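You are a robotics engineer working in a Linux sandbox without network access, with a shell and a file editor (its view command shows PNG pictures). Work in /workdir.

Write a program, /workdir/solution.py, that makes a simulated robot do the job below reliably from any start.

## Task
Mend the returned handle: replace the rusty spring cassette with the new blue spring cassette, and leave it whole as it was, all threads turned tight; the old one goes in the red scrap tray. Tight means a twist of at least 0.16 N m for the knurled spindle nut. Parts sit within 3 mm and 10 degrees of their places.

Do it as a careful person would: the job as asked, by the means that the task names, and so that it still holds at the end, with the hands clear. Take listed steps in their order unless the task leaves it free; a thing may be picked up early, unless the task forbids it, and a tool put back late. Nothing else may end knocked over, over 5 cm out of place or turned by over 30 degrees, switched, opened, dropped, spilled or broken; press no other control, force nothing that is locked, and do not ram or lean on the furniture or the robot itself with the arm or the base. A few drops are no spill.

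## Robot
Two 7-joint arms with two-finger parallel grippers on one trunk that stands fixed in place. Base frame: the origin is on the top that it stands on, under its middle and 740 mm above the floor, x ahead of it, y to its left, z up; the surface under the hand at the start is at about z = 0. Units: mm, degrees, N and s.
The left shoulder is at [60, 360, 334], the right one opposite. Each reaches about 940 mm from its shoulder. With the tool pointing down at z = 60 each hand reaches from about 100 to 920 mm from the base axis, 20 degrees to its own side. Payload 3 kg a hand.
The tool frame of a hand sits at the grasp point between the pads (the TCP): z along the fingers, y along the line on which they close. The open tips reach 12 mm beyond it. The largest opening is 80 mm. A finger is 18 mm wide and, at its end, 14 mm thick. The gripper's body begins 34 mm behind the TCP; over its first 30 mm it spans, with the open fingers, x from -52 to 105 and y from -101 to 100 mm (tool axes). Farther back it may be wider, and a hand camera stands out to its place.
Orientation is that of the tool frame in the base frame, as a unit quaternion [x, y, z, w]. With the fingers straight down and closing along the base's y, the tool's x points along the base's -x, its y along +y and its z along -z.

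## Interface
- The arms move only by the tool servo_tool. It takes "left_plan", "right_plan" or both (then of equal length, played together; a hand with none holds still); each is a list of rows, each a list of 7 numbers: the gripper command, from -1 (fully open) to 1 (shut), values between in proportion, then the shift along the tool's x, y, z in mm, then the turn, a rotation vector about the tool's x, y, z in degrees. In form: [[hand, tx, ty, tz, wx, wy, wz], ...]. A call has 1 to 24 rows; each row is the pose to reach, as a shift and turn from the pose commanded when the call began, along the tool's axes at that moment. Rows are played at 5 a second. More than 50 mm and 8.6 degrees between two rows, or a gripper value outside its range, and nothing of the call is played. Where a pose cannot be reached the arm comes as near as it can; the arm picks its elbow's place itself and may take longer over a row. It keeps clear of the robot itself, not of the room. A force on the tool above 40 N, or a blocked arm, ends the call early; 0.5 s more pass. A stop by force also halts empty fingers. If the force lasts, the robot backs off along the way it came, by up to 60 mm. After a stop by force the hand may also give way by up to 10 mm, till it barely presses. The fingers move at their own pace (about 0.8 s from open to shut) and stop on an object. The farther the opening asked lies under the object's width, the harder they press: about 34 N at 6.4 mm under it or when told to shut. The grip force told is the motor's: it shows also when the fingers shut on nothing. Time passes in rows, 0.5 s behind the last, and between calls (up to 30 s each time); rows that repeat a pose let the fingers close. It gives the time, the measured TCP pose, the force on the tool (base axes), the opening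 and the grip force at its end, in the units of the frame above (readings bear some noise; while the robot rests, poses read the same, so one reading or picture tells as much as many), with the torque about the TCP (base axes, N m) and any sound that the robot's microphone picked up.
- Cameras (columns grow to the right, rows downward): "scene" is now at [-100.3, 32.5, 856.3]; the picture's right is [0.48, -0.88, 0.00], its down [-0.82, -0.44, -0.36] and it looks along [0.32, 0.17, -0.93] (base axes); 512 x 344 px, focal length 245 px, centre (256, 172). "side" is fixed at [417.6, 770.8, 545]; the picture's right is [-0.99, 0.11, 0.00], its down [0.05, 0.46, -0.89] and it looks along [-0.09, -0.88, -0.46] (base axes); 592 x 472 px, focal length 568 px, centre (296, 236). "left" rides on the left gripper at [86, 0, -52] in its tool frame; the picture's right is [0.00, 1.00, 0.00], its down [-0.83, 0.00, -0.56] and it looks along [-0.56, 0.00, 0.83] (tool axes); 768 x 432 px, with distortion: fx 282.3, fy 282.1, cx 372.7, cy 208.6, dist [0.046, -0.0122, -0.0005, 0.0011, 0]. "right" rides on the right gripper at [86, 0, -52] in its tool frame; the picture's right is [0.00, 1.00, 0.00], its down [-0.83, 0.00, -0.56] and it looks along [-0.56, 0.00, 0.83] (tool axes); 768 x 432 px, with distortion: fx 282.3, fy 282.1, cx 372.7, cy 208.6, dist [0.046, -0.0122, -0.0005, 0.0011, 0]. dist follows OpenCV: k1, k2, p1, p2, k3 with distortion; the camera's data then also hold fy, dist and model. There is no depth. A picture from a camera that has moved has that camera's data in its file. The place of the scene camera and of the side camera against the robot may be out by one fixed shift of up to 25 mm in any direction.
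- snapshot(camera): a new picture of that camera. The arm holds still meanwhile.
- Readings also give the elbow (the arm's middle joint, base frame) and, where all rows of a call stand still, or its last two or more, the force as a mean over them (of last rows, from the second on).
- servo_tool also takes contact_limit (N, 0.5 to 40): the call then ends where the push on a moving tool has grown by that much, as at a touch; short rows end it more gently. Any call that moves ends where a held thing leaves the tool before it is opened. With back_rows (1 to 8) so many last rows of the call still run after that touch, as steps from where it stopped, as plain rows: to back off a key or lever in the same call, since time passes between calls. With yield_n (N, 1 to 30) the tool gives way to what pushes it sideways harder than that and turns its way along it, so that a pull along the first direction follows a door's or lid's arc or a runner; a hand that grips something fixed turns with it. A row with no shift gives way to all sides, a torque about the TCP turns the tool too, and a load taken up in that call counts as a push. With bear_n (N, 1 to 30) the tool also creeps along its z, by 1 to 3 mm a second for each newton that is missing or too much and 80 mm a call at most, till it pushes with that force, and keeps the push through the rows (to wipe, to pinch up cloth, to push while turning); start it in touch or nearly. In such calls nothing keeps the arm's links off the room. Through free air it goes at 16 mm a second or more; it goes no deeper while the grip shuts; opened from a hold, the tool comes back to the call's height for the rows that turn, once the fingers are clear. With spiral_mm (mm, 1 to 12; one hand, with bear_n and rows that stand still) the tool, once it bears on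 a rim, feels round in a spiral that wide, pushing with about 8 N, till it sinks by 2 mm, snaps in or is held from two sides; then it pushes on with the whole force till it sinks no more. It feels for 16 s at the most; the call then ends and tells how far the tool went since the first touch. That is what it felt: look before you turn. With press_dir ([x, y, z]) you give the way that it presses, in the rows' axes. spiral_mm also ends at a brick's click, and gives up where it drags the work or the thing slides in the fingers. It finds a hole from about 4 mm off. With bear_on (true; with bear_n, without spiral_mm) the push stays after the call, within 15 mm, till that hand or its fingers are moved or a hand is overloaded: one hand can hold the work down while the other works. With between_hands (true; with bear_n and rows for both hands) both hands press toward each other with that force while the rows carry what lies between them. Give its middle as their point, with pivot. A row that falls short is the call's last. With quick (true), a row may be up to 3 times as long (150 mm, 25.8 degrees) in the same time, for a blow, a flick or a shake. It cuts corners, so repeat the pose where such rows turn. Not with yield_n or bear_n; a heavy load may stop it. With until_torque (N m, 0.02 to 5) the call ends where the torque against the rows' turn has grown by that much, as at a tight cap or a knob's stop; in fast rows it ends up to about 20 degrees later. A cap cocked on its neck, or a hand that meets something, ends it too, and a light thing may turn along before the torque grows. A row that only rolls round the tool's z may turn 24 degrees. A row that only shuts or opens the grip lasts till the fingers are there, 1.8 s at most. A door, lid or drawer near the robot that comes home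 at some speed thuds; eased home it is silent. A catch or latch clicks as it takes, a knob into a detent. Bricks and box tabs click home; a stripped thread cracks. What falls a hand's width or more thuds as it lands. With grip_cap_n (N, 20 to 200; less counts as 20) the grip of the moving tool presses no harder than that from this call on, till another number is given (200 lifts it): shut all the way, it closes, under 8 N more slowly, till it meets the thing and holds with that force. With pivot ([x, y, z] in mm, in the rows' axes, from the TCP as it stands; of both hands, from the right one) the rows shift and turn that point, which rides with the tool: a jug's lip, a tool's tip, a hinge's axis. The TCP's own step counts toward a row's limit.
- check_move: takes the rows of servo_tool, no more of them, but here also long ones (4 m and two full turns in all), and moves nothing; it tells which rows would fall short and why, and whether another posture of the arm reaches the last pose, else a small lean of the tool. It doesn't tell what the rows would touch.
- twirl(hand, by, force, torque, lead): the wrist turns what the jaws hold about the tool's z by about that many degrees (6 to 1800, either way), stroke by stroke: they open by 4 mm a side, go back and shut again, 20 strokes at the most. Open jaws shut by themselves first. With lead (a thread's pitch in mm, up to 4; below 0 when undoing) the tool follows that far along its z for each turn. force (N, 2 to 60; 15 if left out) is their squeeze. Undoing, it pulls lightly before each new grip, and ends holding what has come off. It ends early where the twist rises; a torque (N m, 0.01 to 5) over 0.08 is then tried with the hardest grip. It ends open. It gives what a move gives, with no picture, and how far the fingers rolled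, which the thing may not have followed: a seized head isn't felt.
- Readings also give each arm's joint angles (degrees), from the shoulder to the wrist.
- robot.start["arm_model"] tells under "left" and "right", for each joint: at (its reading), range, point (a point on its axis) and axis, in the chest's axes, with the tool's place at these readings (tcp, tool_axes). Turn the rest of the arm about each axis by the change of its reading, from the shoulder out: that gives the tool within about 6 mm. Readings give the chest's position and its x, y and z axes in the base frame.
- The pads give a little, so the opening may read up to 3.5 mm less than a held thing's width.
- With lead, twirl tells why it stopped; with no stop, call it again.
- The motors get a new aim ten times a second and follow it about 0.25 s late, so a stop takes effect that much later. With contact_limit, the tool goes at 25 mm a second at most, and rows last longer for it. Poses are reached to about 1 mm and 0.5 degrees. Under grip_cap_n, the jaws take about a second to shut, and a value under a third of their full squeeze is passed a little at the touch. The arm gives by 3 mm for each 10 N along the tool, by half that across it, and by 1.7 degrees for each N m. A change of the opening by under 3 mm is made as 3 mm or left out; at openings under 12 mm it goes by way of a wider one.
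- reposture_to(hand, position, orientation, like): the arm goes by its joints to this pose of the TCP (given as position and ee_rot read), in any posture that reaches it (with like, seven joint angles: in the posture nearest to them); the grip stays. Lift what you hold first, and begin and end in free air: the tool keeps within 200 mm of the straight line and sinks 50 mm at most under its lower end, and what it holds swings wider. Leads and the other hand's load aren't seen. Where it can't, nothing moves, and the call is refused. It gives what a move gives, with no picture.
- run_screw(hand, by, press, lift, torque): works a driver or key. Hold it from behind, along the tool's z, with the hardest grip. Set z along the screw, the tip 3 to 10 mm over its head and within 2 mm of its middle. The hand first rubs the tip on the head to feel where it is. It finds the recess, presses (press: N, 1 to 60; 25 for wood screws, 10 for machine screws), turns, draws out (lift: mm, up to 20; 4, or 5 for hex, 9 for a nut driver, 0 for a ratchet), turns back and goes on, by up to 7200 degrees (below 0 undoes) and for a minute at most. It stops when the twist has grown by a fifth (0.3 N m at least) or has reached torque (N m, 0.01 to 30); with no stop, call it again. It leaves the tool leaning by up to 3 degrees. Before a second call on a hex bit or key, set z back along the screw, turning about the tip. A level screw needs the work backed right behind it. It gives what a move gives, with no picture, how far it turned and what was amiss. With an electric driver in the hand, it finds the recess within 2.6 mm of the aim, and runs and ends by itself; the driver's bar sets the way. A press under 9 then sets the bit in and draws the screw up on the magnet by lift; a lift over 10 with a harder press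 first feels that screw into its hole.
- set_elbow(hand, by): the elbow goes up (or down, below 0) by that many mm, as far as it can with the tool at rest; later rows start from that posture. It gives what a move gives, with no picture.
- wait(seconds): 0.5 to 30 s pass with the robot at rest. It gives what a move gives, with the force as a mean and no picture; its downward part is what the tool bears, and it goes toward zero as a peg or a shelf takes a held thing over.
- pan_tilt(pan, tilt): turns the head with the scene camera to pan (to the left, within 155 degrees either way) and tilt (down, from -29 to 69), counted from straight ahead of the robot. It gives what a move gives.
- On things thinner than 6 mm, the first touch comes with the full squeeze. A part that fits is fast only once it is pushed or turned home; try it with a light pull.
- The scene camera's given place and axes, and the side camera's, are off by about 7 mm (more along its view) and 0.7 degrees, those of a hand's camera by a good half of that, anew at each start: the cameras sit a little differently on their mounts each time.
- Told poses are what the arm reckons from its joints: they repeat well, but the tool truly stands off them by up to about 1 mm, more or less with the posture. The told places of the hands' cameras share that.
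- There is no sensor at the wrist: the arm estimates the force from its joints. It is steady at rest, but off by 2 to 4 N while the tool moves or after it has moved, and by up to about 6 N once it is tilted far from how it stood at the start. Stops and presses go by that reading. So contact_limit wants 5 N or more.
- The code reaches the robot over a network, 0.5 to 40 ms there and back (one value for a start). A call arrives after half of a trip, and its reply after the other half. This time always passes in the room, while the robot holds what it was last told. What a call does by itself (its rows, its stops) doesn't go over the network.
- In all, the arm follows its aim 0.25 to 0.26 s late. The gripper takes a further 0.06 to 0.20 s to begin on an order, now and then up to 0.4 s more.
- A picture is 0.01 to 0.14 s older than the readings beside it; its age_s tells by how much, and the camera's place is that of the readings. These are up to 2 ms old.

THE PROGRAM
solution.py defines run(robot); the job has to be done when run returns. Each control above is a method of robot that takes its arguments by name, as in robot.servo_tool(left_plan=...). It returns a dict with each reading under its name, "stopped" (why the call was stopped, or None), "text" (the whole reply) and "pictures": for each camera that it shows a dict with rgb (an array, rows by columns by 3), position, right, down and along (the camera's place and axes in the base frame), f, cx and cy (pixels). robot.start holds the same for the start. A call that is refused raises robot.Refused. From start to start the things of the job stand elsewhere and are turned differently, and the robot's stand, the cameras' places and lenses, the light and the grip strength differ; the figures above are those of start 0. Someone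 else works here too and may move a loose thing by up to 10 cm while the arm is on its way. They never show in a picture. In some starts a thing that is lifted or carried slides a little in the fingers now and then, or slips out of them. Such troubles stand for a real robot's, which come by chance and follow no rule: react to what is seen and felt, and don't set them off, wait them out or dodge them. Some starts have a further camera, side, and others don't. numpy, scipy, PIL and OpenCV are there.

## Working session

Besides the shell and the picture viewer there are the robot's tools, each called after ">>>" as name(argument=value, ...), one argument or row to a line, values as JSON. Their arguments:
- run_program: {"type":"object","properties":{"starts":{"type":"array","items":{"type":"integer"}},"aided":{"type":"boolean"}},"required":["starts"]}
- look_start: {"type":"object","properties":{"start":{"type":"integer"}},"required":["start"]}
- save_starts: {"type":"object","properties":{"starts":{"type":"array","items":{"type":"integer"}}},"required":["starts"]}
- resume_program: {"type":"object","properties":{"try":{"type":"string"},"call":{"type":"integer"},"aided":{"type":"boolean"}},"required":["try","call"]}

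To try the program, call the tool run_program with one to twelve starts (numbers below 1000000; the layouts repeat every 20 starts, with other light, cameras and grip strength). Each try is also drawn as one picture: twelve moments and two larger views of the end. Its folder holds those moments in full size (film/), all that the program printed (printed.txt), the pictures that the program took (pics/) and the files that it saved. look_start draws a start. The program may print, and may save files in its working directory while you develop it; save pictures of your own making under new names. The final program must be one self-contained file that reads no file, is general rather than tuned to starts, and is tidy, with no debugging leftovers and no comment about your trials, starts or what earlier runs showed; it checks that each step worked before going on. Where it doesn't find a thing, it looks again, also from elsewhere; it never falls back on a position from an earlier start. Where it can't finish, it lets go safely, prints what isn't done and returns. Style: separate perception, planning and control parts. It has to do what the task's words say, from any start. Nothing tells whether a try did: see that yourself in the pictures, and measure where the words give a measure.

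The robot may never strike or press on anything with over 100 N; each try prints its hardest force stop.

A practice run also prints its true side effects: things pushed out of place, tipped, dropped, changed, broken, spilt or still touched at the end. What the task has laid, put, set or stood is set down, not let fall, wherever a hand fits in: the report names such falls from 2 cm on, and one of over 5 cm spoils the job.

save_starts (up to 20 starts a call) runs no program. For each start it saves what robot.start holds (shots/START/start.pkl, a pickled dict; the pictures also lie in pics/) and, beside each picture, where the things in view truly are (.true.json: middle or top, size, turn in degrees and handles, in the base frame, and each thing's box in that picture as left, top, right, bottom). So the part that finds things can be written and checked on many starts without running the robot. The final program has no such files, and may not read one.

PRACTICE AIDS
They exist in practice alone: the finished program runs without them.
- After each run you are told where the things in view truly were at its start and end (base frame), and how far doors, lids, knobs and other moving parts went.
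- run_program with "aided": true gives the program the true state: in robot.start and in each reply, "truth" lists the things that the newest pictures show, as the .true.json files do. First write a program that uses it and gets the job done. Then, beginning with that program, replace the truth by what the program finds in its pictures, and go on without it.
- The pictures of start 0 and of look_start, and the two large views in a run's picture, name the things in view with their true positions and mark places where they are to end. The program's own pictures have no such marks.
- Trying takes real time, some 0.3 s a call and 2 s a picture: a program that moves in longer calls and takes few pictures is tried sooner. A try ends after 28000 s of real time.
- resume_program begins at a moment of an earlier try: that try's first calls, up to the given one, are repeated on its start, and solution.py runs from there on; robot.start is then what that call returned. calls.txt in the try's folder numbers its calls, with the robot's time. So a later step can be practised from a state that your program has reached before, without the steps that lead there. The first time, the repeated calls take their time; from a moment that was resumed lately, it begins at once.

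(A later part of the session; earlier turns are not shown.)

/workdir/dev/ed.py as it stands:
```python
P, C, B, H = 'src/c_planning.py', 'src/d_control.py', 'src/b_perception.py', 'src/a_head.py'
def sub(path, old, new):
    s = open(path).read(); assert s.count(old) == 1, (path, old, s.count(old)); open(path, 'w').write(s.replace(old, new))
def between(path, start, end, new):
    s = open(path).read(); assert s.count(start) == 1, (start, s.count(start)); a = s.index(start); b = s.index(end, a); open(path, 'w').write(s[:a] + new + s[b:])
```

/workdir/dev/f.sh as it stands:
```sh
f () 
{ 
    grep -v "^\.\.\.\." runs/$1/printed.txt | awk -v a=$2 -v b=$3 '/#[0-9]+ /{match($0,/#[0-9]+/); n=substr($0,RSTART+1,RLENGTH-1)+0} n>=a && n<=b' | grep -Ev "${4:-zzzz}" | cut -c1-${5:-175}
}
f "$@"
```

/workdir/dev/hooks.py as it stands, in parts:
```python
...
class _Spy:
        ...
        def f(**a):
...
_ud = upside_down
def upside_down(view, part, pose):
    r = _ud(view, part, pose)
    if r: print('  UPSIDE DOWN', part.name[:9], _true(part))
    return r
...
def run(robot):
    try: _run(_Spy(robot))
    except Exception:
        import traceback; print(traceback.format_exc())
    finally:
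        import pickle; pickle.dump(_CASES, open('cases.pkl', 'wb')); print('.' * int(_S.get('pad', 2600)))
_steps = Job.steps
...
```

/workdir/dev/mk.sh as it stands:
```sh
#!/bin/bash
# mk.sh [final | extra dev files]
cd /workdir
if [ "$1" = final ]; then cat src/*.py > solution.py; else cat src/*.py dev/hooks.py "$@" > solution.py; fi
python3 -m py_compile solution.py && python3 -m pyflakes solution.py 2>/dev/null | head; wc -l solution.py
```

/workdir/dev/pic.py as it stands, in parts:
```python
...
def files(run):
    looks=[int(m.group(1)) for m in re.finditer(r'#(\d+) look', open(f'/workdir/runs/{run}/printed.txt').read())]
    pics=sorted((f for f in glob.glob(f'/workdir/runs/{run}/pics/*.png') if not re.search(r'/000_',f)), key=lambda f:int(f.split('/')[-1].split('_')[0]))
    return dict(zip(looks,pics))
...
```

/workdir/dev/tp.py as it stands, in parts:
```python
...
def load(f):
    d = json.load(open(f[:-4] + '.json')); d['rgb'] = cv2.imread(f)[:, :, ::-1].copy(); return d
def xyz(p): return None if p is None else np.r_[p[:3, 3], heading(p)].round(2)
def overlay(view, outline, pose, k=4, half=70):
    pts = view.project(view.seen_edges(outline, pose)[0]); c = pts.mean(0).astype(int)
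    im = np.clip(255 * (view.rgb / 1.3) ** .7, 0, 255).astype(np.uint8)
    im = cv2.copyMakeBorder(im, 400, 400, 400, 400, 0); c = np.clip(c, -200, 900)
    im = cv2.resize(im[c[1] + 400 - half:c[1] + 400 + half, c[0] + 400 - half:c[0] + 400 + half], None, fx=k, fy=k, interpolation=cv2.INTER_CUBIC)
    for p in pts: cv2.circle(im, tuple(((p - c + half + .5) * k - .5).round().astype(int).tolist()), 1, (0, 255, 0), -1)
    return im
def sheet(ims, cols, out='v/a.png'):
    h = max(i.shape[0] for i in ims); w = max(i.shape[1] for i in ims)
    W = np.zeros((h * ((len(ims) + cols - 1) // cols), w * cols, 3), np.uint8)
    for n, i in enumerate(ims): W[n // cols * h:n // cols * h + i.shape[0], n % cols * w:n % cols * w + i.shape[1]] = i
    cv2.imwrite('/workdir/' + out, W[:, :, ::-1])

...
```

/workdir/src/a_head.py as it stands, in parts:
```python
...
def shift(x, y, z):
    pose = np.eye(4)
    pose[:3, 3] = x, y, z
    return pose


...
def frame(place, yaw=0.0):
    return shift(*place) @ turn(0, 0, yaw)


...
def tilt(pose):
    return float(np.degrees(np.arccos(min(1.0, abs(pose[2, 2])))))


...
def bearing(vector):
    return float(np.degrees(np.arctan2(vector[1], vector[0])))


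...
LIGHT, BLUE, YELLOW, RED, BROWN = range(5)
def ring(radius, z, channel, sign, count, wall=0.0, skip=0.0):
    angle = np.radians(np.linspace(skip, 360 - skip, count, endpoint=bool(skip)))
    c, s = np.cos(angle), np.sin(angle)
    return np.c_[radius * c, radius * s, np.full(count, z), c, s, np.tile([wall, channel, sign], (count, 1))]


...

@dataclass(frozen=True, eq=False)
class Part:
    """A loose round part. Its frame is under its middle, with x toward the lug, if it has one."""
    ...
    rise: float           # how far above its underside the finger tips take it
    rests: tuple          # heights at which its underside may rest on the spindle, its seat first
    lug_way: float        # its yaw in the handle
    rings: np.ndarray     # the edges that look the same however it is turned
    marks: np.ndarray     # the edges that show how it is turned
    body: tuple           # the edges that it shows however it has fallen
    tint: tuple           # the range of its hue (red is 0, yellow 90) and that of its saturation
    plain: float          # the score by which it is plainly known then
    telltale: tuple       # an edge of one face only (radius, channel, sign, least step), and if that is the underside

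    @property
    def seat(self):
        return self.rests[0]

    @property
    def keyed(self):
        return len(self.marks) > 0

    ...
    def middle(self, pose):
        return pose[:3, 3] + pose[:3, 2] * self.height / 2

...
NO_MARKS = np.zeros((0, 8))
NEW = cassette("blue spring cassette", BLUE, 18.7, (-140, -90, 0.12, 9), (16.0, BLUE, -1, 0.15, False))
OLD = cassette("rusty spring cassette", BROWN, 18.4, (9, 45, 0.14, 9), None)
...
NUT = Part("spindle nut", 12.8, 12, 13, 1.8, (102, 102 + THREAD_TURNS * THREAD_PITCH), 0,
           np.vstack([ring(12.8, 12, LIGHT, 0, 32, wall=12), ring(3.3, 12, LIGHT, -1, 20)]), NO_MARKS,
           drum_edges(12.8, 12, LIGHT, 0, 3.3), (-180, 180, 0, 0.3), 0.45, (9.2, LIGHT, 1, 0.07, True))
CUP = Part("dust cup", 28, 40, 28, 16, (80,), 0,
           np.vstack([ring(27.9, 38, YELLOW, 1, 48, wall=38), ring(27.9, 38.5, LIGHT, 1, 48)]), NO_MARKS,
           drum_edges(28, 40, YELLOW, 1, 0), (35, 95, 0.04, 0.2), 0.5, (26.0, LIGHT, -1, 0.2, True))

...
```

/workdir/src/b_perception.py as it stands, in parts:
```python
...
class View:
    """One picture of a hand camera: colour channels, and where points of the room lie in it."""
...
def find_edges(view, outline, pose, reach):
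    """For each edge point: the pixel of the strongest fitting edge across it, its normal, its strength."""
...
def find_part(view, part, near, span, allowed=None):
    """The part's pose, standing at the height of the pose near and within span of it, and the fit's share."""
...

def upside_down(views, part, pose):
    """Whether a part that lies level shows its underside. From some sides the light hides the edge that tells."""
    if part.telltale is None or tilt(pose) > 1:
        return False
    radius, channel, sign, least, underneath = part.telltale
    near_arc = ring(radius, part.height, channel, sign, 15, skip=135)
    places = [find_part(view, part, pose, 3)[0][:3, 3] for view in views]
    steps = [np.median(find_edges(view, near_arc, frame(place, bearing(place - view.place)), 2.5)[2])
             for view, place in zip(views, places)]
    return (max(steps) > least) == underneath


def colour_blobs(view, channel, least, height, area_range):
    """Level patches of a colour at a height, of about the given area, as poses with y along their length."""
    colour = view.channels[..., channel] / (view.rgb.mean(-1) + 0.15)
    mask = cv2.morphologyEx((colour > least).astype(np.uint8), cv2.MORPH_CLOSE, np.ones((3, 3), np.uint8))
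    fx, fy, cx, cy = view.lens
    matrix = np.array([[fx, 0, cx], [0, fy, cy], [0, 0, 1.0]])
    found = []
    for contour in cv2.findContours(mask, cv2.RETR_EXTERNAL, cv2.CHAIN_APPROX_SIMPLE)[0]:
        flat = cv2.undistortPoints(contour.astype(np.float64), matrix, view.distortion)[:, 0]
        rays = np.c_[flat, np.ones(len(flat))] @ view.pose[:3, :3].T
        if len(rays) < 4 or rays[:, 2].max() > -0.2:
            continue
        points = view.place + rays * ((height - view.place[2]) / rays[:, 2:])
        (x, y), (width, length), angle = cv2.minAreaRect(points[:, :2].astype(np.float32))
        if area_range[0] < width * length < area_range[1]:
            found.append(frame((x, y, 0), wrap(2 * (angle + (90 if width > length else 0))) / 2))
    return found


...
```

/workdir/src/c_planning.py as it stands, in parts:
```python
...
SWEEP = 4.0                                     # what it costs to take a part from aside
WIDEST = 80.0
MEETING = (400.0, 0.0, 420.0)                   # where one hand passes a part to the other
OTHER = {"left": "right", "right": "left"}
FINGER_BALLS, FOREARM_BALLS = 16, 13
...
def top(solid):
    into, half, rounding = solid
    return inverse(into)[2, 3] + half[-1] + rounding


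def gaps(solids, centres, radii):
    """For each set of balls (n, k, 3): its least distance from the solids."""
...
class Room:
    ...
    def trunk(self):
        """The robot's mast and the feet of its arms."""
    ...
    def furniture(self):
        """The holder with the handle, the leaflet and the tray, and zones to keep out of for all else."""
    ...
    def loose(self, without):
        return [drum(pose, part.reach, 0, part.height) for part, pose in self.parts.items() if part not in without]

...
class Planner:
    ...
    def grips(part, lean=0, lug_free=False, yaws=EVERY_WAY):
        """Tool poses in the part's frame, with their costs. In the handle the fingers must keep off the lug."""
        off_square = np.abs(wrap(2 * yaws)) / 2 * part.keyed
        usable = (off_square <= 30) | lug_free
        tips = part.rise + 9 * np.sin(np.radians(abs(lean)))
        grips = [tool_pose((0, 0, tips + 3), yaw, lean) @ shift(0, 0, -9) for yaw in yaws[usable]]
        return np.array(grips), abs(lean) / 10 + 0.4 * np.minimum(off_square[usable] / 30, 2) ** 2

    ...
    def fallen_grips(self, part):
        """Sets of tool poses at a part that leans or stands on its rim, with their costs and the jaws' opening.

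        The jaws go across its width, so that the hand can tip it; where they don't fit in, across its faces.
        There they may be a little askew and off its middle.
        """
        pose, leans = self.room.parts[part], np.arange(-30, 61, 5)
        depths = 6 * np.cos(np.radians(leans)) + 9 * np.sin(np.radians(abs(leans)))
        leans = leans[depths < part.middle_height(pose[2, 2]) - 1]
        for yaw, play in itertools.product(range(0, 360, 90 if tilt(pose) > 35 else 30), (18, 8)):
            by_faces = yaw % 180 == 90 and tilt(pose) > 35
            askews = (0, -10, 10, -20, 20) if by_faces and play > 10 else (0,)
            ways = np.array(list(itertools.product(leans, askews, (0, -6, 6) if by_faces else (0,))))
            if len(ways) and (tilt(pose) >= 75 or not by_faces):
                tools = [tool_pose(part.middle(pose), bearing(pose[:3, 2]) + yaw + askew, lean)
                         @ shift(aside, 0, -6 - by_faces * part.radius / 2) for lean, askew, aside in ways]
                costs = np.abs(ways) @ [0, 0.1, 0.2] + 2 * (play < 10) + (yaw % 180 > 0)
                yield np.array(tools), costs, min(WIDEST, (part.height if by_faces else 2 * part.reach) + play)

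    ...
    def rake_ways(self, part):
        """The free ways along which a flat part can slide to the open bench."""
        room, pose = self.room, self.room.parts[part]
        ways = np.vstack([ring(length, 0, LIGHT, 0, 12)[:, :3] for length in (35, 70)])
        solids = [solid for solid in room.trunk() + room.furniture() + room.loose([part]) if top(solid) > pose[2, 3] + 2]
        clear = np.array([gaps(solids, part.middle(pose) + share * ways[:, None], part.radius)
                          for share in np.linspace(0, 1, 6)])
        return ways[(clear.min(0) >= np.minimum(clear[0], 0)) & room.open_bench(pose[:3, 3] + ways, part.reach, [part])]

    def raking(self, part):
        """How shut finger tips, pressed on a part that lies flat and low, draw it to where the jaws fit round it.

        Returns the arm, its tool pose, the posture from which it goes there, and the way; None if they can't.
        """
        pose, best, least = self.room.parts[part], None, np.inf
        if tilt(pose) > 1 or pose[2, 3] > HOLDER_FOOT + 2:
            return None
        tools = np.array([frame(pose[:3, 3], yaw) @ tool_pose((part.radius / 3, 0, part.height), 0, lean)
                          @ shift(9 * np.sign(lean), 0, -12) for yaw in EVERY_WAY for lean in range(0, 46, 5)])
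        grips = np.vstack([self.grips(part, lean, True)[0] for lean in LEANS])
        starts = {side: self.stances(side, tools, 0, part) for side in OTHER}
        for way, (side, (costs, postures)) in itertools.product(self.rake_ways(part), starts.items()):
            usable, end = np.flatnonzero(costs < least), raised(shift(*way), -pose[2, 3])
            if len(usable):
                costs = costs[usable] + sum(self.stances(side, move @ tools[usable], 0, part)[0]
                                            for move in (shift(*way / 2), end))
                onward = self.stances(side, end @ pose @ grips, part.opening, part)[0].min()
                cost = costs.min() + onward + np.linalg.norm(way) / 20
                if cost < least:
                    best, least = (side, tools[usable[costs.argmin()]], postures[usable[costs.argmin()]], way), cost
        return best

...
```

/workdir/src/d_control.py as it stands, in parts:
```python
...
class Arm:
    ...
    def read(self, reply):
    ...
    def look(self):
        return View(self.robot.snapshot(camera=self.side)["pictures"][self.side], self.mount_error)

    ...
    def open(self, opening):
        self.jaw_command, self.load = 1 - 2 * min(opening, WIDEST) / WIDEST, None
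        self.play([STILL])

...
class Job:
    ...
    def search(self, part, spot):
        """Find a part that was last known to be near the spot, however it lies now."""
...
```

View /workdir/v/a.png

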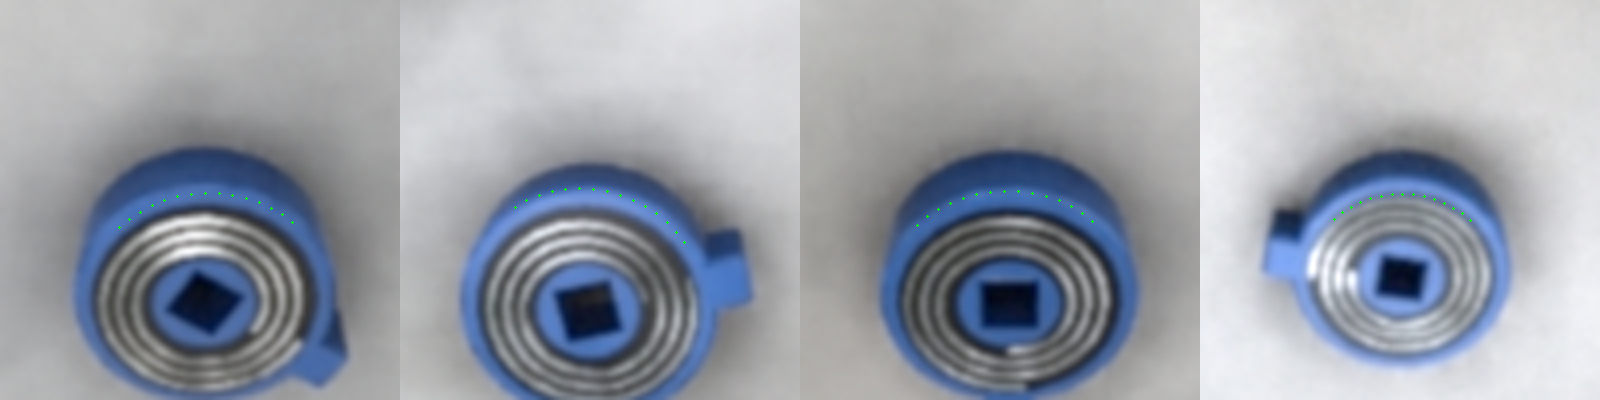

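```bash
cd /workdir; cat > /tmp/e.py <<'EOF'
exec(open('dev/ed.py').read())
sub(H, '''@dataclass(frozen=True, eq=False)
class Part:''', '''@dataclass(frozen=True)
class Telltale:
    """A round edge that only one face of a part has."""
    radius: float
    channel: int
    sign: int
    reach: float          # how many pixels to either side it is looked for
    least: float          # the step from which on it counts
    underneath: bool


@dataclass(frozen=True, eq=False)
class Part:''')
sub(H, '''    telltale: tuple       # an edge of one face only (radius, channel, sign, least step), and if that is the underside
''', '''    telltale: Telltale    # None where the faces are alike or may go either way up
''')
sub(H, '(16.0, BLUE, -1, 0.15, False)', 'Telltale(16, BLUE, -1, 8, 0.15, False)')
sub(H, ''' (-180, 180, 0, 0.3), 0.45, (9.2, LIGHT, 1, 0.07, True))''', ''' (-180, 180, 0, 0.3), 0.45, Telltale(9.2, LIGHT, 1, 2.5, 0.07, True))''')
sub(H, '(26.0, LIGHT, -1, 0.2, True)', 'Telltale(26, LIGHT, -1, 2.5, 0.2, True)')
between(B, 'def upside_down(views', 'def colour_blobs', '''def upside_down(views, part, pose):
    """Whether a part that lies level shows its underside. From some sides the light hides the edge that tells."""
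    edge = part.telltale
    if edge is None or tilt(pose) > 1:
        return False
    near_arc = ring(edge.radius, part.height, edge.channel, edge.sign, 15, skip=135)
    places = [find_part(view, part, pose, 3)[0][:3, 3] for view in views]
    steps = [np.median(find_edges(view, near_arc, frame(place, bearing(place - view.place)), edge.reach)[2])
             for view, place in zip(views, places)]
    return (max(steps) > edge.least) == edge.underneath


''')
sub(P, '''        solids = [solid for solid in room.trunk() + room.furniture() + room.loose([part]) if top(solid) > pose[2, 3] + 2]
        clear = np.array([gaps(solids, part.middle(pose)''', '''        solids = room.trunk() + room.furniture() + room.loose([part])
        walls = [solid for solid in solids if top(solid) > pose[2, 3] + 2]
        clear = np.array([gaps(walls, part.middle(pose)''')
sub(P, '''WIDEST = 80.0
''', '''WIDEST = 80.0
TIPS, TIP_EDGE = 12.0, 9.0                      # how far the finger tips reach beyond the TCP, and to its sides
''')
sub(P, '''                          @ shift(9 * np.sign(lean), 0, -12) for yaw in EVERY_WAY for lean in range(0, 46, 5)])''',
 '''                          @ shift(TIP_EDGE * np.sign(lean), 0, -TIPS)
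                          for yaw in EVERY_WAY for lean in range(0, 46, 5)])''')
sub(P, "tips = part.rise + 9 * np.sin(np.radians(abs(lean)))", "tips = part.rise + TIP_EDGE * np.sin(np.radians(abs(lean)))")
sub(P, "depths = 6 * np.cos(np.radians(leans)) + 9 * np.sin(np.radians(abs(leans)))", "depths = 6 * np.cos(np.radians(leans)) + TIP_EDGE * np.sin(np.radians(abs(leans)))")
EOF
python3 /tmp/e.py; awk 'length>120 {print FILENAME": "FNR": "$0}' src/*.py
cat > dev/t59.py <<'EOF'
import sys,re; sys.path.insert(0,'/workdir/dev')
exec(open('/workdir/dev/tp.py').read()); from pic import files
res={}
for d in sorted(glob.glob('/workdir/runs/04[0-7]_*')+glob.glob('/workdir/runs/03[35689]_*')):
    run=d.split('/')[-1]
    try: fs=files(run); L=open(d+'/printed.txt').read().split('\n')
    except Exception: continue
    k=0
    for i,l in enumerate(L[:-2]):
        m=re.search(r'#(\d+) look',l); f=re.search(r'find (spindle n|dust cup|blue spri) 12 \(([-\d.]+) ([-\d.]+) ([-\d.]+) .*share ([\d.]+) ?(TRUE.* t(\d+))?',L[i+1])
        if not m or not f or 'find' in L[i+2] or float(f.group(5))<.5 or int(m.group(1)) not in fs: continue
        k+=1
        if k>24: break
        part={'s':NUT,'d':CUP,'b':NEW}[f.group(1)[0]]
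        v=View(load(fs[int(m.group(1))]),np.zeros(6)); pose,sh=find_part(v,part,frame([float(f.group(j)) for j in (2,3,4)]),12)
        res.setdefault((part.name,'?' if f.group(7) is None else 'down' if int(f.group(7))>90 else 'up',bool(upside_down([v],part,pose))),[]).append(run[:3]+'_'+run[9:]+':'+m.group(1))
for k,v in sorted(res.items()): print(k,len(v),v if len(v)<12 else '')
EOF
OMP_NUM_THREADS=1 timeout 570 python3 dev/t59.py | cut -c1-330
```

```text
('blue spring cassette', 'up', False) 230 
('dust cup', '?', False) 2 ['033_3:52', '033_3:54']
('dust cup', '?', True) 2 ['038_80:60', '038_80:62']
('dust cup', 'down', True) 1 ['033_7:128']
('dust cup', 'up', False) 145 
('spindle nut', '?', False) 7 ['047_147:343', '047_147:357', '047_147:418', '047_147:433', '047_147:447', '047_154:288', '047_156:259']
('spindle nut', '?', True) 9 ['047_147:336', '047_147:350', '047_147:364', '047_147:371', '047_147:412', '047_147:426', '047_147:440', '047_147:488', '047_156:257']
('spindle nut', 'down', False) 1 ['038_80:342']
('spindle nut', 'down', True) 7 ['033_7:170', '033_7:172', '038_80:376', '038_80:378', '038_80:532', '038_80:534', '047_156:247']
('spindle nut', 'up', False) 275 
```

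```bash
cd /workdir; dev/f.sh 033_start3 50 55 "repos|servo"; grep -h "  calibrate" runs/033_start3/printed.txt; cat > dev/t60.py <<'EOF'
import sys,re; sys.path.insert(0,'/workdir/dev')
exec(open('/workdir/dev/tp.py').read()); from pic import files
ims=[]; L=open('/workdir/runs/033_start3/printed.txt').read()
me=np.array([float(x) for x in re.search(r'calibrate \d \[([^\]]*)\]',L).group(1).split()])
for c in (52,54):
  p=[float(x) for x in re.search(r'#%d look.*\n.*12 \(([-\d.]+) ([-\d.]+) ([-\d.]+)'%c,L).groups()]
  for m in (np.zeros(6),me):
    v=View(load(files('033_start3')[c]),m); pose,sh=find_part(v,CUP,frame(p),12)
    arc=ring(26,40,LIGHT,-1,15,skip=135); fr=frame(pose[:3,3],bearing(pose[:3,3]-v.place))
    print(c,xyz(pose),round(sh,2),find_edges(v,arc,fr,2.5)[2].round(2), upside_down([v],CUP,pose)); ims.append(overlay(v,arc,fr,2.5,75))
sheet(ims,4)
EOF
OMP_NUM_THREADS=1 python3 dev/t60.py
```

```text
   #50 look left 
  INSPECT dust cup 3 0.60 (270 -271 20) t0 b0 | 0.60 (270 -271 20) t0 b0 
  find dust cup 3 (270.0 -270.6 0.0 y0.0 t0.0) share 0.99 
LANDED dust cup [] found (array([ -30., -200.,    0.]), 0)
  leg dust cup ('left', '(270.0 -270.6 28.0 y105.0 t0.0)', 'aside 0', 'direct', 'cost 1.8') 2.9s
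   #52 look left 
  find dust cup 12 (269.9 -268.6 0.0 y0.0 t0.0) share 0.76 
  UPSIDE DOWN dust cup 
  leg dust cup ('left', '(269.9 -268.6 28.0 y105.0 t0.0)', 'aside 0', 'relay', 'cost 1.8') 2.7s
   #54 look left 
  find dust cup 12 (269.5 -268.4 0.0 y0.0 t0.0) share 0.80 
  UPSIDE DOWN dust cup 
  calibrate 5 [ 1.52  4.69 -7.49  0.24  0.05  0.12] (300.6 -67.0 0.0 y-0.2 t0.0) -> (300.4 -70.3 0.0 y-0.3 t0.0) share 0.86
  calibrate 5 [-2.12  1.86  0.06  0.56 -0.18 -0.09] (300.4 -70.3 0.0 y-0.3 t0.0) -> (300.0 -69.9 0.0 y-0.1 t0.0) share 0.83
52 [ 273.93 -274.63    0.      0.  ] 0.3 [0. 0. 0. 0. 0. 0. 0. 0. 0. 0. 0. 0. 0. 0. 0.] False
52 [ 269.92 -268.94    0.      0.  ] 0.82 [0.58 0.6  0.57 0.56 0.66 0.61 0.66 0.65 0.67 0.66 0.71 0.66 0.69 0.67 0.68] True
54 [ 273.16 -274.11    0.      0.  ] 0.3 [0. 0. 0. 0. 0. 0. 0. 0. 0. 0. 0. 0. 0. 0. 0.] False
54 [ 269.52 -268.74    0.      0.  ] 0.93 [0.64 0.62 0.58 0.64 0.62 0.67 0.64 0.65 0.64 0.67 0.7  0.67 0.68 0.71 0.71] True
```

View /workdir/v/a.png

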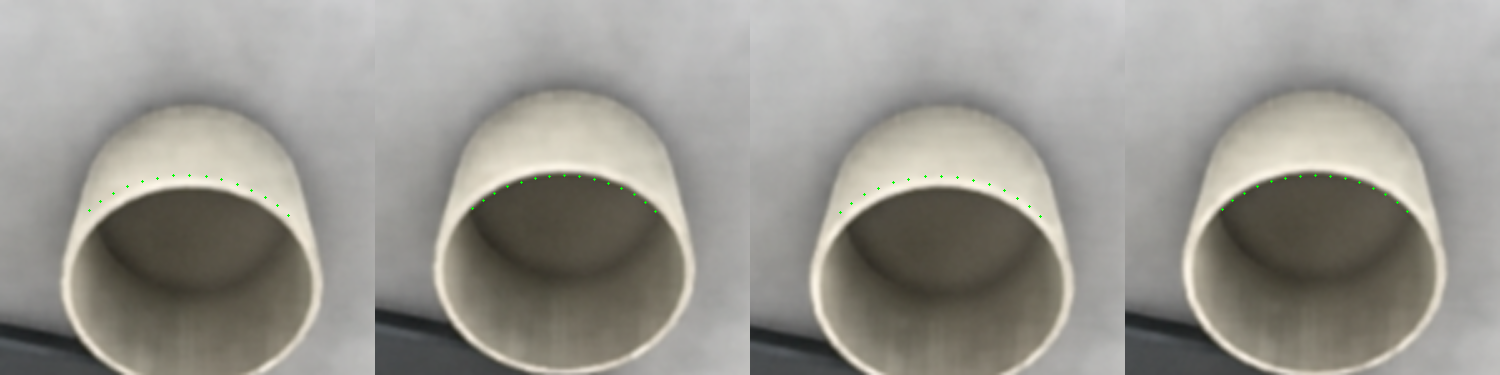

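```bash
cd /workdir; cat dev/r1.py; cat dev/resume.py; grep -E "calibrate|find_tray|find_leaflet" runs/047_start147/printed.txt | head; sed -n 288,296p runs/047_start147/calls.txt | cut -c1-120; grep -E "find (dust|blue)" runs/047_start147/printed.txt | head -5 | cut -c1-120
```

```text
# ---- dev: go on from a moment of an earlier try with the nut lost ----
import pickle as _pk, re as _re, glob as _gl, json as _js
_RUN = '039_start100'
def _load(f):
    d = _js.load(open(f[:-4] + '.json')); d['rgb'] = cv2.imread(f)[:, :, ::-1].copy(); return d
_init3 = Job.__init__
def _init4(self, robot):
    st = _pk.load(open('/workdir/shots/%d/start.pkl' % (int(_RUN.split('start')[1]) % 20), 'rb'))
    print('has model', 'arm_model' in robot.start)
    for k in ('arm_model', 'chest position', 'chest axes'): robot.start.setdefault(k, st[k])
    _init3(self, robot)
    log = open('/workdir/runs/%s/printed.txt' % _RUN).read(); room = self.room
    c = [c for c in _pk.load(open('/workdir/runs/%s/cases.pkl' % _RUN, 'rb')) if 'blue' in c['part']][-1]
    room.handle, room.tray, room.leaflet = c['handle'], c['tray'], c['leaflet']
    room.parts = {p: c['parts'][p.name] for p in (NUT, OLD, CAM, CUP) if p.name in c['parts']}
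    self.fitter = self.planner.fitter(); self.arm = self.arms[self.fitter]; self.surveying = False
    self.arm.calibrated, self.arm.mount_error = True, np.array(_re.search(r'calibrate \d \[(.*?)\]', log).group(1).split(), float)
    pics = sorted((f for f in _gl.glob('/workdir/runs/%s/pics/*.png' % _RUN) if '/000_' not in f), key=lambda f: int(f.split('/')[-1].split('_')[0]))
    for line in log.split('calibrate')[0].splitlines():
        m = _re.search(r' q(\[.*?\])', line)
        if m: q = np.array(eval(m.group(1)), float)
        m = _re.search(r'look (left|right)', line)
        if m:
            v = View(_load(pics.pop(0)), np.zeros(6)); chain = room.chains[m.group(1)]
            self.first_views.append((m.group(1), q, v))
Job.__init__ = _init4
def _steps5(self):
    self.first_views = []; self.room.parts[NEW] = frame((-54, -110, 0), 37) @ shift(-2.5, 0, 0)
    return _steps6(self)[5:]
_steps6 = Job.steps
Job.steps = _steps5


# ---- dev: go on from a moment of an earlier try with the nut lost ----
import pickle as _pk, re as _re, glob as _gl, json as _js
_RUN = '@RUN@'
def _load(f):
    d = _js.load(open(f[:-4] + '.json')); d['rgb'] = cv2.imread(f)[:, :, ::-1].copy(); return d
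_init3 = Job.__init__
def _init4(self, robot):
    st = _pk.load(open('/workdir/shots/%d/start.pkl' % (int(_RUN.split('start')[1]) % 20), 'rb'))
    print('has model', 'arm_model' in robot.start)
    for k in ('arm_model', 'chest position', 'chest axes'): robot.start.setdefault(k, st[k])
    _init3(self, robot)
    log = open('/workdir/runs/%s/printed.txt' % _RUN).read(); room = self.room
    c = [c for c in _pk.load(open('/workdir/runs/%s/cases.pkl' % _RUN, 'rb')) if 'nut' in c['part']][-1]
    room.handle, room.tray, room.leaflet = c['handle'], c['tray'], c['leaflet']
    room.parts = {p: c['parts'][p.name] for p in (NEW, OLD, CAM, CUP) if p.name in c['parts']}
    self.fitter = self.planner.fitter(); self.arm = self.arms[self.fitter]; self.surveying = False
    self.arm.calibrated, self.arm.mount_error = True, np.array(_re.search(r'calibrate \d \[(.*?)\]', log).group(1).split(), float)
    pics = sorted((f for f in _gl.glob('/workdir/runs/%s/pics/*.png' % _RUN) if '/000_' not in f), key=lambda f: int(f.split('/')[-1].split('_')[0]))
    for line in log.split('calibrate')[0].splitlines():
        m = _re.search(r' q(\[.*?\])', line)
        if m: q = np.array(eval(m.group(1)), float)
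        m = _re.search(r'look (left|right)', line)
        if m:
            v = View(_load(pics.pop(0)), np.zeros(6)); chain = room.chains[m.group(1)]
            self.first_views.append((m.group(1), q, v))
Job.__init__ = _init4
def _steps5(self):
    return [('find the nut', lambda: self.recover(NUT)), ('nut', lambda: self.bring(NUT, self.planner.spindle)), ('cup', lambda: self.bring(CUP, self.planner.spindle))]
Job.steps = _steps5
  find_tray (291.0 283.4 0.0 y-0.2 t0.0)
  find_leaflet (432.1 15.6 0.0 y-4.4 t0.0)
  calibrate 5 [ 1.78  1.08  5.45  0.36  0.17 -0.1 ] (304.1 -7.6 0.0 y0.6 t0.0) -> (299.4 -20.3 0.0 y0.3 t0.0) share 0.81
  calibrate 5 [-3.73 -2.04 11.76  0.39 -0.68  0.22] (300.4 -20.0 0.0 y0.3 t0.0) -> (299.3 -20.2 0.0 y-0.4 t0.0) share 0.82
288 745.3 s servo_tool
289 746.4 s servo_tool
290 748.9 s servo_tool
291 749.6 s servo_tool
292 750.9 s servo_tool
293 752.5 s reposture_to
294 752.5 s snapshot
295 753.9 s reposture_to
296 753.9 s snapshot
  find blue spri 520 (296.7 -272.7 0.0 y-122.2 t0.0) share 0.67 TRUE [293.0, -276.0, 7.0] y-120.0 t0
  find blue spri 12 (293.0 -274.3 0.0 y-120.9 t0.0) share 0.91 TRUE [293.0, -276.0, 7.0] y-120.0 t0
  find blue spri 12 (293.0 -274.4 0.0 y-120.5 t0.0) share 0.96 TRUE [293.0, -276.0, 7.0] y-120.0 t0
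  find blue spri 12 (325.4 -274.3 0.0 y-119.6 t0.0) share 0.99 TRUE [325.0, -277.0, 7.0] y-120.0 t0
  find blue spri 12 (325.3 -274.5 0.0 y-119.1 t0.0) share 0.94 TRUE [325.0, -277.0, 7.0] y-120.0 t0
```

```bash
cd /workdir; sed "s/@RUN@/047_start147/; s/    return \[('find the nut'.*/    return [('find the nut', lambda: self.recover(NUT))] + _steps6(self)[2:]\n_steps6 = Job.steps/" dev/resume.py > dev/r1.py; tail -5 dev/r1.py; sed -i "s/r = _ud(view, part, pose)/r = _ud(views, part, pose)/; s/^def upside_down(view, part, pose):/def upside_down(views, part, pose):/" dev/hooks.py; dev/mk.sh dev/r1.py
```

```text
Job.__init__ = _init4
def _steps5(self):
    return [('find the nut', lambda: self.recover(NUT))] + _steps6(self)[2:]
_steps6 = Job.steps
Job.steps = _steps5
2167 solution.py
```

>>> resume_program(
  try="047_start147",
  call=292,
  aided=true,
)

```text
start 147: the program ran to its end; ended at 1383 s after 270 calls; force stops 1, the hardest at 40 N; side effects: none; picture: runs/048_start147/film.png
truly, at the start (base frame, mm): blue spring cassette middle [293.0, -276.0, 7.0], turned -120.0 degrees; dust cup middle [300.0, -20.0, 100.0], turned -90.0 degrees; red scrap tray top [290.0, 260.0, 4.0], turned -90.0 degrees; handle leaflet middle [520.0, 1.0, 133.0], turned -94.0 degrees; returns carton middle [620.0, 410.0, 65.0], turned -88.0 degrees; red scrap tray middle [290.0, 260.0, 13.0], turned -90.0 degrees; test bin middle [620.0, -500.0, 38.0], turned -93.0 degrees; foam block middle [870.0, 340.0, 130.0]
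truly, at the end (base frame, mm): blue spring cassette middle [300.0, -22.0, 87.0], turned -90.0 degrees; dust cup middle [300.0, -20.0, 100.0], turned -60.0 degrees; rusty spring cassette middle [306.0, 262.0, 11.0], turned 3.0 degrees; red scrap tray top [290.0, 260.0, 4.0], turned -90.0 degrees
...................................................................................................................................................................................................................................................................................................................................................................................................................................................................................................................................................................................................................................................................................................................................................................................................................................................................................................................................................................................................................................................................................................................................................................................................................................................................................................................................................................................................................................................................................................................................................................................................................................................................................................................................................................................................................................................................................................................................................................................................................................................................................................................................................................................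................................................................................................................................................................................................................................................................................................................................................................................................................
```

```bash
cd /workdir; grep -E "Done|Trying|Stopped|UPSIDE|Trace|leg |snap" runs/048_start147/printed.txt | cut -c1-170 | head -50; grep -n "stops so far" runs/048_start147/printed.txt | head -1 | cut -c1-150; grep -n -m3 -B3 "hardest at 40" runs/047_start147/printed.txt | cut -c1-230 | head -8
```

```text
  UPSIDE DOWN spindle n 
Done: find the nut
  leg spindle n ('right', '(293.9 46.0 93.8 y90.0 t0.0)', 'aside 0', 'relay', 'cost 1.4') 1.8s
  leg spindle n ('left', '(138.2 -200.1 13.8 y-135.0 t0.0)', 'aside 0', 'direct', 'cost 0.0') 2.8s
Done: take off the nut
  leg stop cam ('left', '(300.4 -20.0 106.8 y-89.7 t0.0)', 'aside 0', 'direct', 'cost 0.0') 0.1s
Done: take off the stop cam
  leg rusty spr ('left', '(300.5 -24.5 98.8 y-89.7 t30.0)', 'aside 0', 'direct', 'cost 4.8') 1.9s
Done: put the rusty cassette in the scrap tray
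  leg blue spri ('left', '(325.4 -274.3 15.5 y-119.6 t0.0)', 'aside 0', 'direct', 'cost 0.0') 0.1s
Done: fit the blue cassette
  leg stop cam ('left', '(300.1 -78.6 93.8 y-89.9 t0.0)', 'aside 0', 'direct', 'cost 0.0') 0.1s
Done: fit the stop cam
  leg spindle n ('left', '(299.3 34.8 93.8 y-104.7 t0.0)', 'aside 0', 'direct', 'cost 0.0') 0.1s
Done: fit the nut and turn it tight
  leg dust cup ('left', '(140.7 -80.3 28.0 y105.0 t0.0)', 'aside 0', 'direct', 'cost 0.0') 0.1s
   #261 1371s l servo10 bear_n=30 (300.1 -19.8 107.8 y135.0 t0.3) f[-7,10,29] op55.5/36 heard: snap | stops so far: 1, the hardest at 40 N 
Done: press on the dust cup
2:   #1 752s l servo1  (323.4 36.2 216.7 y-89.4 t0.1) f[2,0,1] op46.2/0 T-0.23 stops so far: 1, the hardest at 40 N 
196-  find spindle n 12 (269.8 29.9 80.0 y0.0 t0.0) share 0.83 TRUE [271.0, 30.0, 86.0] y150.0 t0
197-   #153 489s l servo1  (269.6 29.6 168.5 y120.0 t0.1) f[1,0,-1] op45.6/0 T0.13  
198-   #154 490s l servo2  (269.9 30.3 134.0 y120.0 t0.1) f[0,1,-3] op45.6/0  
199:   #155 492s l servo9 contac=10 (269.7 29.9 104.4 y120.0 t0.1) f[1,0,-2] op45.6/0 stops so far: 1, the hardest at 40 N | row8 the force on the tool passed its limit at 40 N (the readings are from after the stop) 
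200-The spindle nut: the hand was stopped on its way. Trying again.
201:   #156 493s l servo1  (269.7 29.9 104.4 y120.0 t0.1) f[1,0,-1] op45.6/0 stops so far: 1, the hardest at 40 N 
202:   #157 494s l servo3  (270.2 29.6 179.6 y120.0 t0.0) f[0,-1,-2] op45.6/0 stops so far: 1, the hardest at 40 N 
```

```bash
cd /workdir; dev/mk.sh; sed -i "s/int(_S.get('pad', 2600))/int(_S.get('pad', 1500))/" dev/hooks.py; dev/mk.sh
```

```text
2135 solution.py
2135 solution.py
```

>>> run_program(
  starts=[160,161,162,165,166,167,170,172,175,177,178,179],
  aided=true,
)

```text
start 160: the program ran to its end; ended at 935 s after 322 calls; force stops 0; side effects: none; picture: runs/049_start160/film.png
truly, at the start (base frame, mm): blue spring cassette middle [23.0, -157.0, 7.0], turned 40.0 degrees; dust cup middle [200.0, -70.0, 100.0], turned -90.0 degrees; red scrap tray top [190.0, 210.0, 4.0], turned -90.0 degrees; handle leaflet middle [484.0, -49.0, 133.0], turned -87.0 degrees; returns carton middle [520.0, 360.0, 65.0], turned -88.0 degrees; foam block middle [770.0, 290.0, 130.0]; test bin middle [520.0, -550.0, 38.0], turned -93.0 degrees; foam block middle [870.0, 290.0, 130.0]
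truly, at the end (base frame, mm): blue spring cassette middle [200.0, -73.0, 87.0], turned -90.0 degrees; dust cup middle [200.0, -70.0, 100.0], turned -75.0 degrees; rusty spring cassette middle [184.0, 211.0, 11.0], turned 150.0 degrees; red scrap tray top [190.0, 210.0, 4.0], turned -90.0 degrees
 f[-2,0,0] op76.0/0  
   #314 look left 
  spindle dust cup (200.1 -69.9 80.0 y-0.5 t0.0) dz 0.0 share 0.90 TRUE [200.0, -70.0, 100.0] y-75.0 t0
Done: press on the dust cup
   #315 923s l servo1  (198.5 -70.0 182.1 y14.6 t0.3) f[-1,0,0] op76.0/0  
   #316 925s l repos  (198.6 -69.6 200.4 y14.6 t0.3) q[66,-4,6,145,0,39,87] f[0,-1,1] op76.0/0 T-0.15  dq 0
   #317 926s l repos  (438.6 130.2 264.6 y26.5 t0.7) q[28,-13,4,143,0,50,58] f[0,-2,0] op76.0/0 T-0.17  dq 0
   #318 928s l repos  (476.7 429.2 327.9 y38.3 t0.4) q[-11,-21,1,142,0,60,29] f[-1,-1,1] op76.0/0  dq 1
   #319 930s l repos  (310.6 658.8 387.8 y50.1 t0.3) q[-50,-30,0,140,0,70,0] f[0,0,0] op76.0/0  dq 0
   #320 932s l repos  (349.2 697.3 389.9 y47.8 t11.3) q[-20,-23,-30,132,0,68,0] f[0,-1,1] op76.0/0  dq 0
   #321 933s l repos  (384.0 742.2 363.0 y48.4 t14.4) q[8,-16,-58,123,1,67,-1] f[-1,-1,1] op76.0/0 T-0.21  dq 2
   #322 935s l repos  (413.0 786.6 355.2 y49.9 t10.0) q[40,-10,-90,115,0,65,0] f[-1,-1,2] op76.0/0 T-0.28  dq 0
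............................................................................................................................................................................................................................................................................................................................................................................................................................................................................................................................................................................................................................................................................................................................................................................................................................................................................................................................................................................................................................................................................................................................................................................................................................................................................................................................................................................................................................................................................................................................................................

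start 161: the program ran to its end; ended at 628 s after 176 calls; force stops 0; side effects: none; picture: runs/049_start161/film.png
truly, at the start (base frame, mm): blue spring cassette middle [358.0, -275.0, 7.0], turned -49.0 degrees; dust cup middle [300.0, -20.0, 100.0], turned -90.0 degrees; red scrap tray top [290.0, 260.0, 4.0], turned -90.0 degrees; handle leaflet middle [539.0, 37.0, 133.0], turned -80.0 degrees; returns carton middle [620.0, 410.0, 65.0], turned -88.0 degrees; foam block middle [870.0, 340.0, 130.0]; test bin middle [620.0, -500.0, 38.0], turned -93.0 degrees
truly, at the end (base frame, mm): blue spring cassette middle [300.0, -23.0, 87.0], turned -91.0 degrees; dust cup middle [300.0, -20.0, 100.0], turned -91.0 degrees; rusty spring cassette middle [306.0, 259.0, 11.0], turned 0.0 degrees; red scrap tray top [290.0, 260.0, 4.0], turned -90.0 degrees
9/43 row7 TOUCH 
   #167 616s l servo10 bear_n=30 (300.7 -20.3 107.7 y135.4 t0.3) f[-7,6,30] op55.9/43 heard: snap 
   #168 617s l servo1  (300.6 -20.2 107.6 y135.4 t0.3) f[-2,0,1] op75.9/0  
   #169 618s l servo3  (300.4 -19.0 171.5 y135.4 t0.3) f[0,0,0] op75.9/0  
   #170 619s l servo1  (300.7 -20.4 183.1 y135.4 t0.3) f[0,1,-1] op75.9/0  
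   #171 look left 
  spindle dust cup (300.5 -20.1 80.0 y0.5 t0.0) dz 0.0 share 0.81 TRUE [300.0, -20.0, 100.0] y-91.0 t0
Done: press on the dust cup
   #172 620s l servo1  (300.7 -20.2 182.9 y135.4 t0.3) f[0,1,-1] op75.9/0  
   #173 622s l repos  (268.0 29.8 388.5 y135.4 t0.1) q[58,-30,0,140,0,70,-167] f[0,0,0] op75.9/0 T-0.22  dq 0
   #174 624s l repos  (471.2 190.6 389.8 y-135.7 t11.4) q[50,-23,-29,132,0,68,-112] f[-2,0,1] op75.9/0  dq 1
   #175 626s l repos  (546.5 480.6 362.3 y-41.8 t14.6) q[44,-16,-58,123,1,67,-57] f[-1,1,1] op75.9/0  dq 2
   #176 628s l repos  (413.1 786.5 354.8 y50.1 t10.2) q[40,-10,-90,115,0,65,0] f[-1,1,1] op75.9/0  dq 0
............................................................................................................................................................................................................................................................................................................................................................................................................................................................................................................................................................................................................................................................................................................................................................................................................................................................................................................................................................................................................................................................................................................................................................................................................................................................................................................................................................................................................................................................................................................................................................

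start 162: the program ran to its end; ended at 750 s after 212 calls; force stops 0; side effects: none; picture: runs/049_start162/film.png
truly, at the start (base frame, mm): blue spring cassette middle [183.0, -262.0, 7.0], turned -34.0 degrees; dust cup middle [250.0, -20.0, 100.0], turned -90.0 degrees; red scrap tray top [240.0, 260.0, 4.0], turned -90.0 degrees; handle leaflet middle [439.0, -103.0, 133.0], turned -100.0 degrees; returns carton middle [570.0, 410.0, 65.0], turned -88.0 degrees; red scrap tray middle [240.0, 260.0, 13.0], turned -90.0 degrees; foam block middle [820.0, 340.0, 130.0]
truly, at the end (base frame, mm): blue spring cassette middle [250.0, -23.0, 87.0], turned -90.0 degrees; dust cup middle [250.0, -20.0, 100.0], turned -31.0 degrees; rusty spring cassette middle [256.0, 261.0, 11.0], turned -1.0 degrees; red scrap tray top [240.0, 260.0, 4.0], turned -90.0 degrees
p55.3/40 row7 TOUCH 
   #203 738s l servo10 bear_n=30 (250.1 -19.1 108.0 y-89.8 t0.3) f[-5,13,30] op55.3/41 T0.14 heard: snap 
   #204 740s l servo1  (250.1 -19.1 108.0 y-89.8 t0.3) f[0,-1,0] op76.3/0  
   #205 741s l servo4  (250.1 -19.2 172.3 y-89.8 t0.3) f[0,0,-1] op76.3/0  
   #206 742s l servo1  (250.2 -19.2 182.9 y-89.9 t0.3) f[0,-1,0] op76.3/0  
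   #207 look left 
  spindle dust cup (250.1 -19.7 80.0 y0.1 t0.0) dz 0.0 share 0.79 TRUE [250.0, -20.0, 100.0] y-31.0 t0
Done: press on the dust cup
   #208 743s l servo1  (250.2 -19.4 182.9 y-89.9 t0.3) f[1,-1,0] op76.3/0  
   #209 744s l repos  (234.3 10.8 388.2 y-90.4 t0.2) q[62,-30,2,140,1,70,-28] f[0,-1,0] op76.3/0  dq 2
   #210 747s l repos  (457.8 162.3 389.3 y-45.4 t11.6) q[53,-23,-28,132,1,68,-19] f[2,1,0] op76.3/0  dq 2
   #211 748s l repos  (548.8 462.7 362.4 y1.9 t14.6) q[45,-16,-58,123,2,67,-10] f[1,0,-2] op76.3/0  dq 3
   #212 750s l repos  (411.4 786.4 355.3 y50.3 t10.1) q[39,-10,-90,115,0,65,0] f[0,0,-1] op76.3/0  dq 1
............................................................................................................................................................................................................................................................................................................................................................................................................................................................................................................................................................................................................................................................................................................................................................................................................................................................................................................................................................................................................................................................................................................................................................................................................................................................................................................................................................................................................................................................................................................................................................

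start 165: the program ran to its end; ended at 730 s after 247 calls; force stops 0; side effects: none; picture: runs/049_start165/film.png
truly, at the start (base frame, mm): blue spring cassette middle [192.0, -250.0, 7.0], turned -164.0 degrees; dust cup middle [250.0, 80.0, 100.0], turned -90.0 degrees; red scrap tray top [240.0, 360.0, 4.0], turned -90.0 degrees; returns carton middle [570.0, 510.0, 65.0], turned -88.0 degrees; red scrap tray middle [240.0, 360.0, 13.0], turned -90.0 degrees; handle leaflet middle [460.0, 124.0, 133.0], turned -90.0 degrees; foam block middle [820.0, 440.0, 130.0]
truly, at the end (base frame, mm): blue spring cassette middle [250.0, 77.0, 87.0], turned -90.0 degrees; dust cup middle [250.0, 80.0, 100.0], turned 30.0 degrees; rusty spring cassette middle [242.0, 362.0, 11.0], turned 8.0 degrees; red scrap tray top [240.0, 360.0, 4.0], turned -90.0 degrees; returns carton middle [570.0, 510.0, 65.0], turned -88.0 degrees
.6) f[-1,0,0] op76.5/0  
   #238 look right 
  spindle dust cup (249.5 79.7 80.0 y-0.0 t0.0) dz 0.0 share 0.84 TRUE [250.0, 80.0, 100.0] y30.0 t0
Done: press on the dust cup
   #239 717s r servo1  (250.4 79.4 182.6 y-120.1 t0.7) f[-1,1,0] op76.5/0  
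   #240 719s r repos  (249.5 79.3 259.9 y-120.1 t0.6) q[67,-6,-1,138,1,49,-174] f[-1,1,0] op76.5/0  dq 1
   #241 721s r repos  (461.7 -147.9 306.7 y143.3 t0.7) q[29,-14,-2,138,0,56,-116] f[-4,0,0] op76.5/0  dq 1
   #242 723s r repos  (476.5 -441.9 350.0 y46.5 t0.4) q[-9,-22,-2,139,0,63,-57] f[-2,1,1] op76.5/0 T-0.14  dq 1
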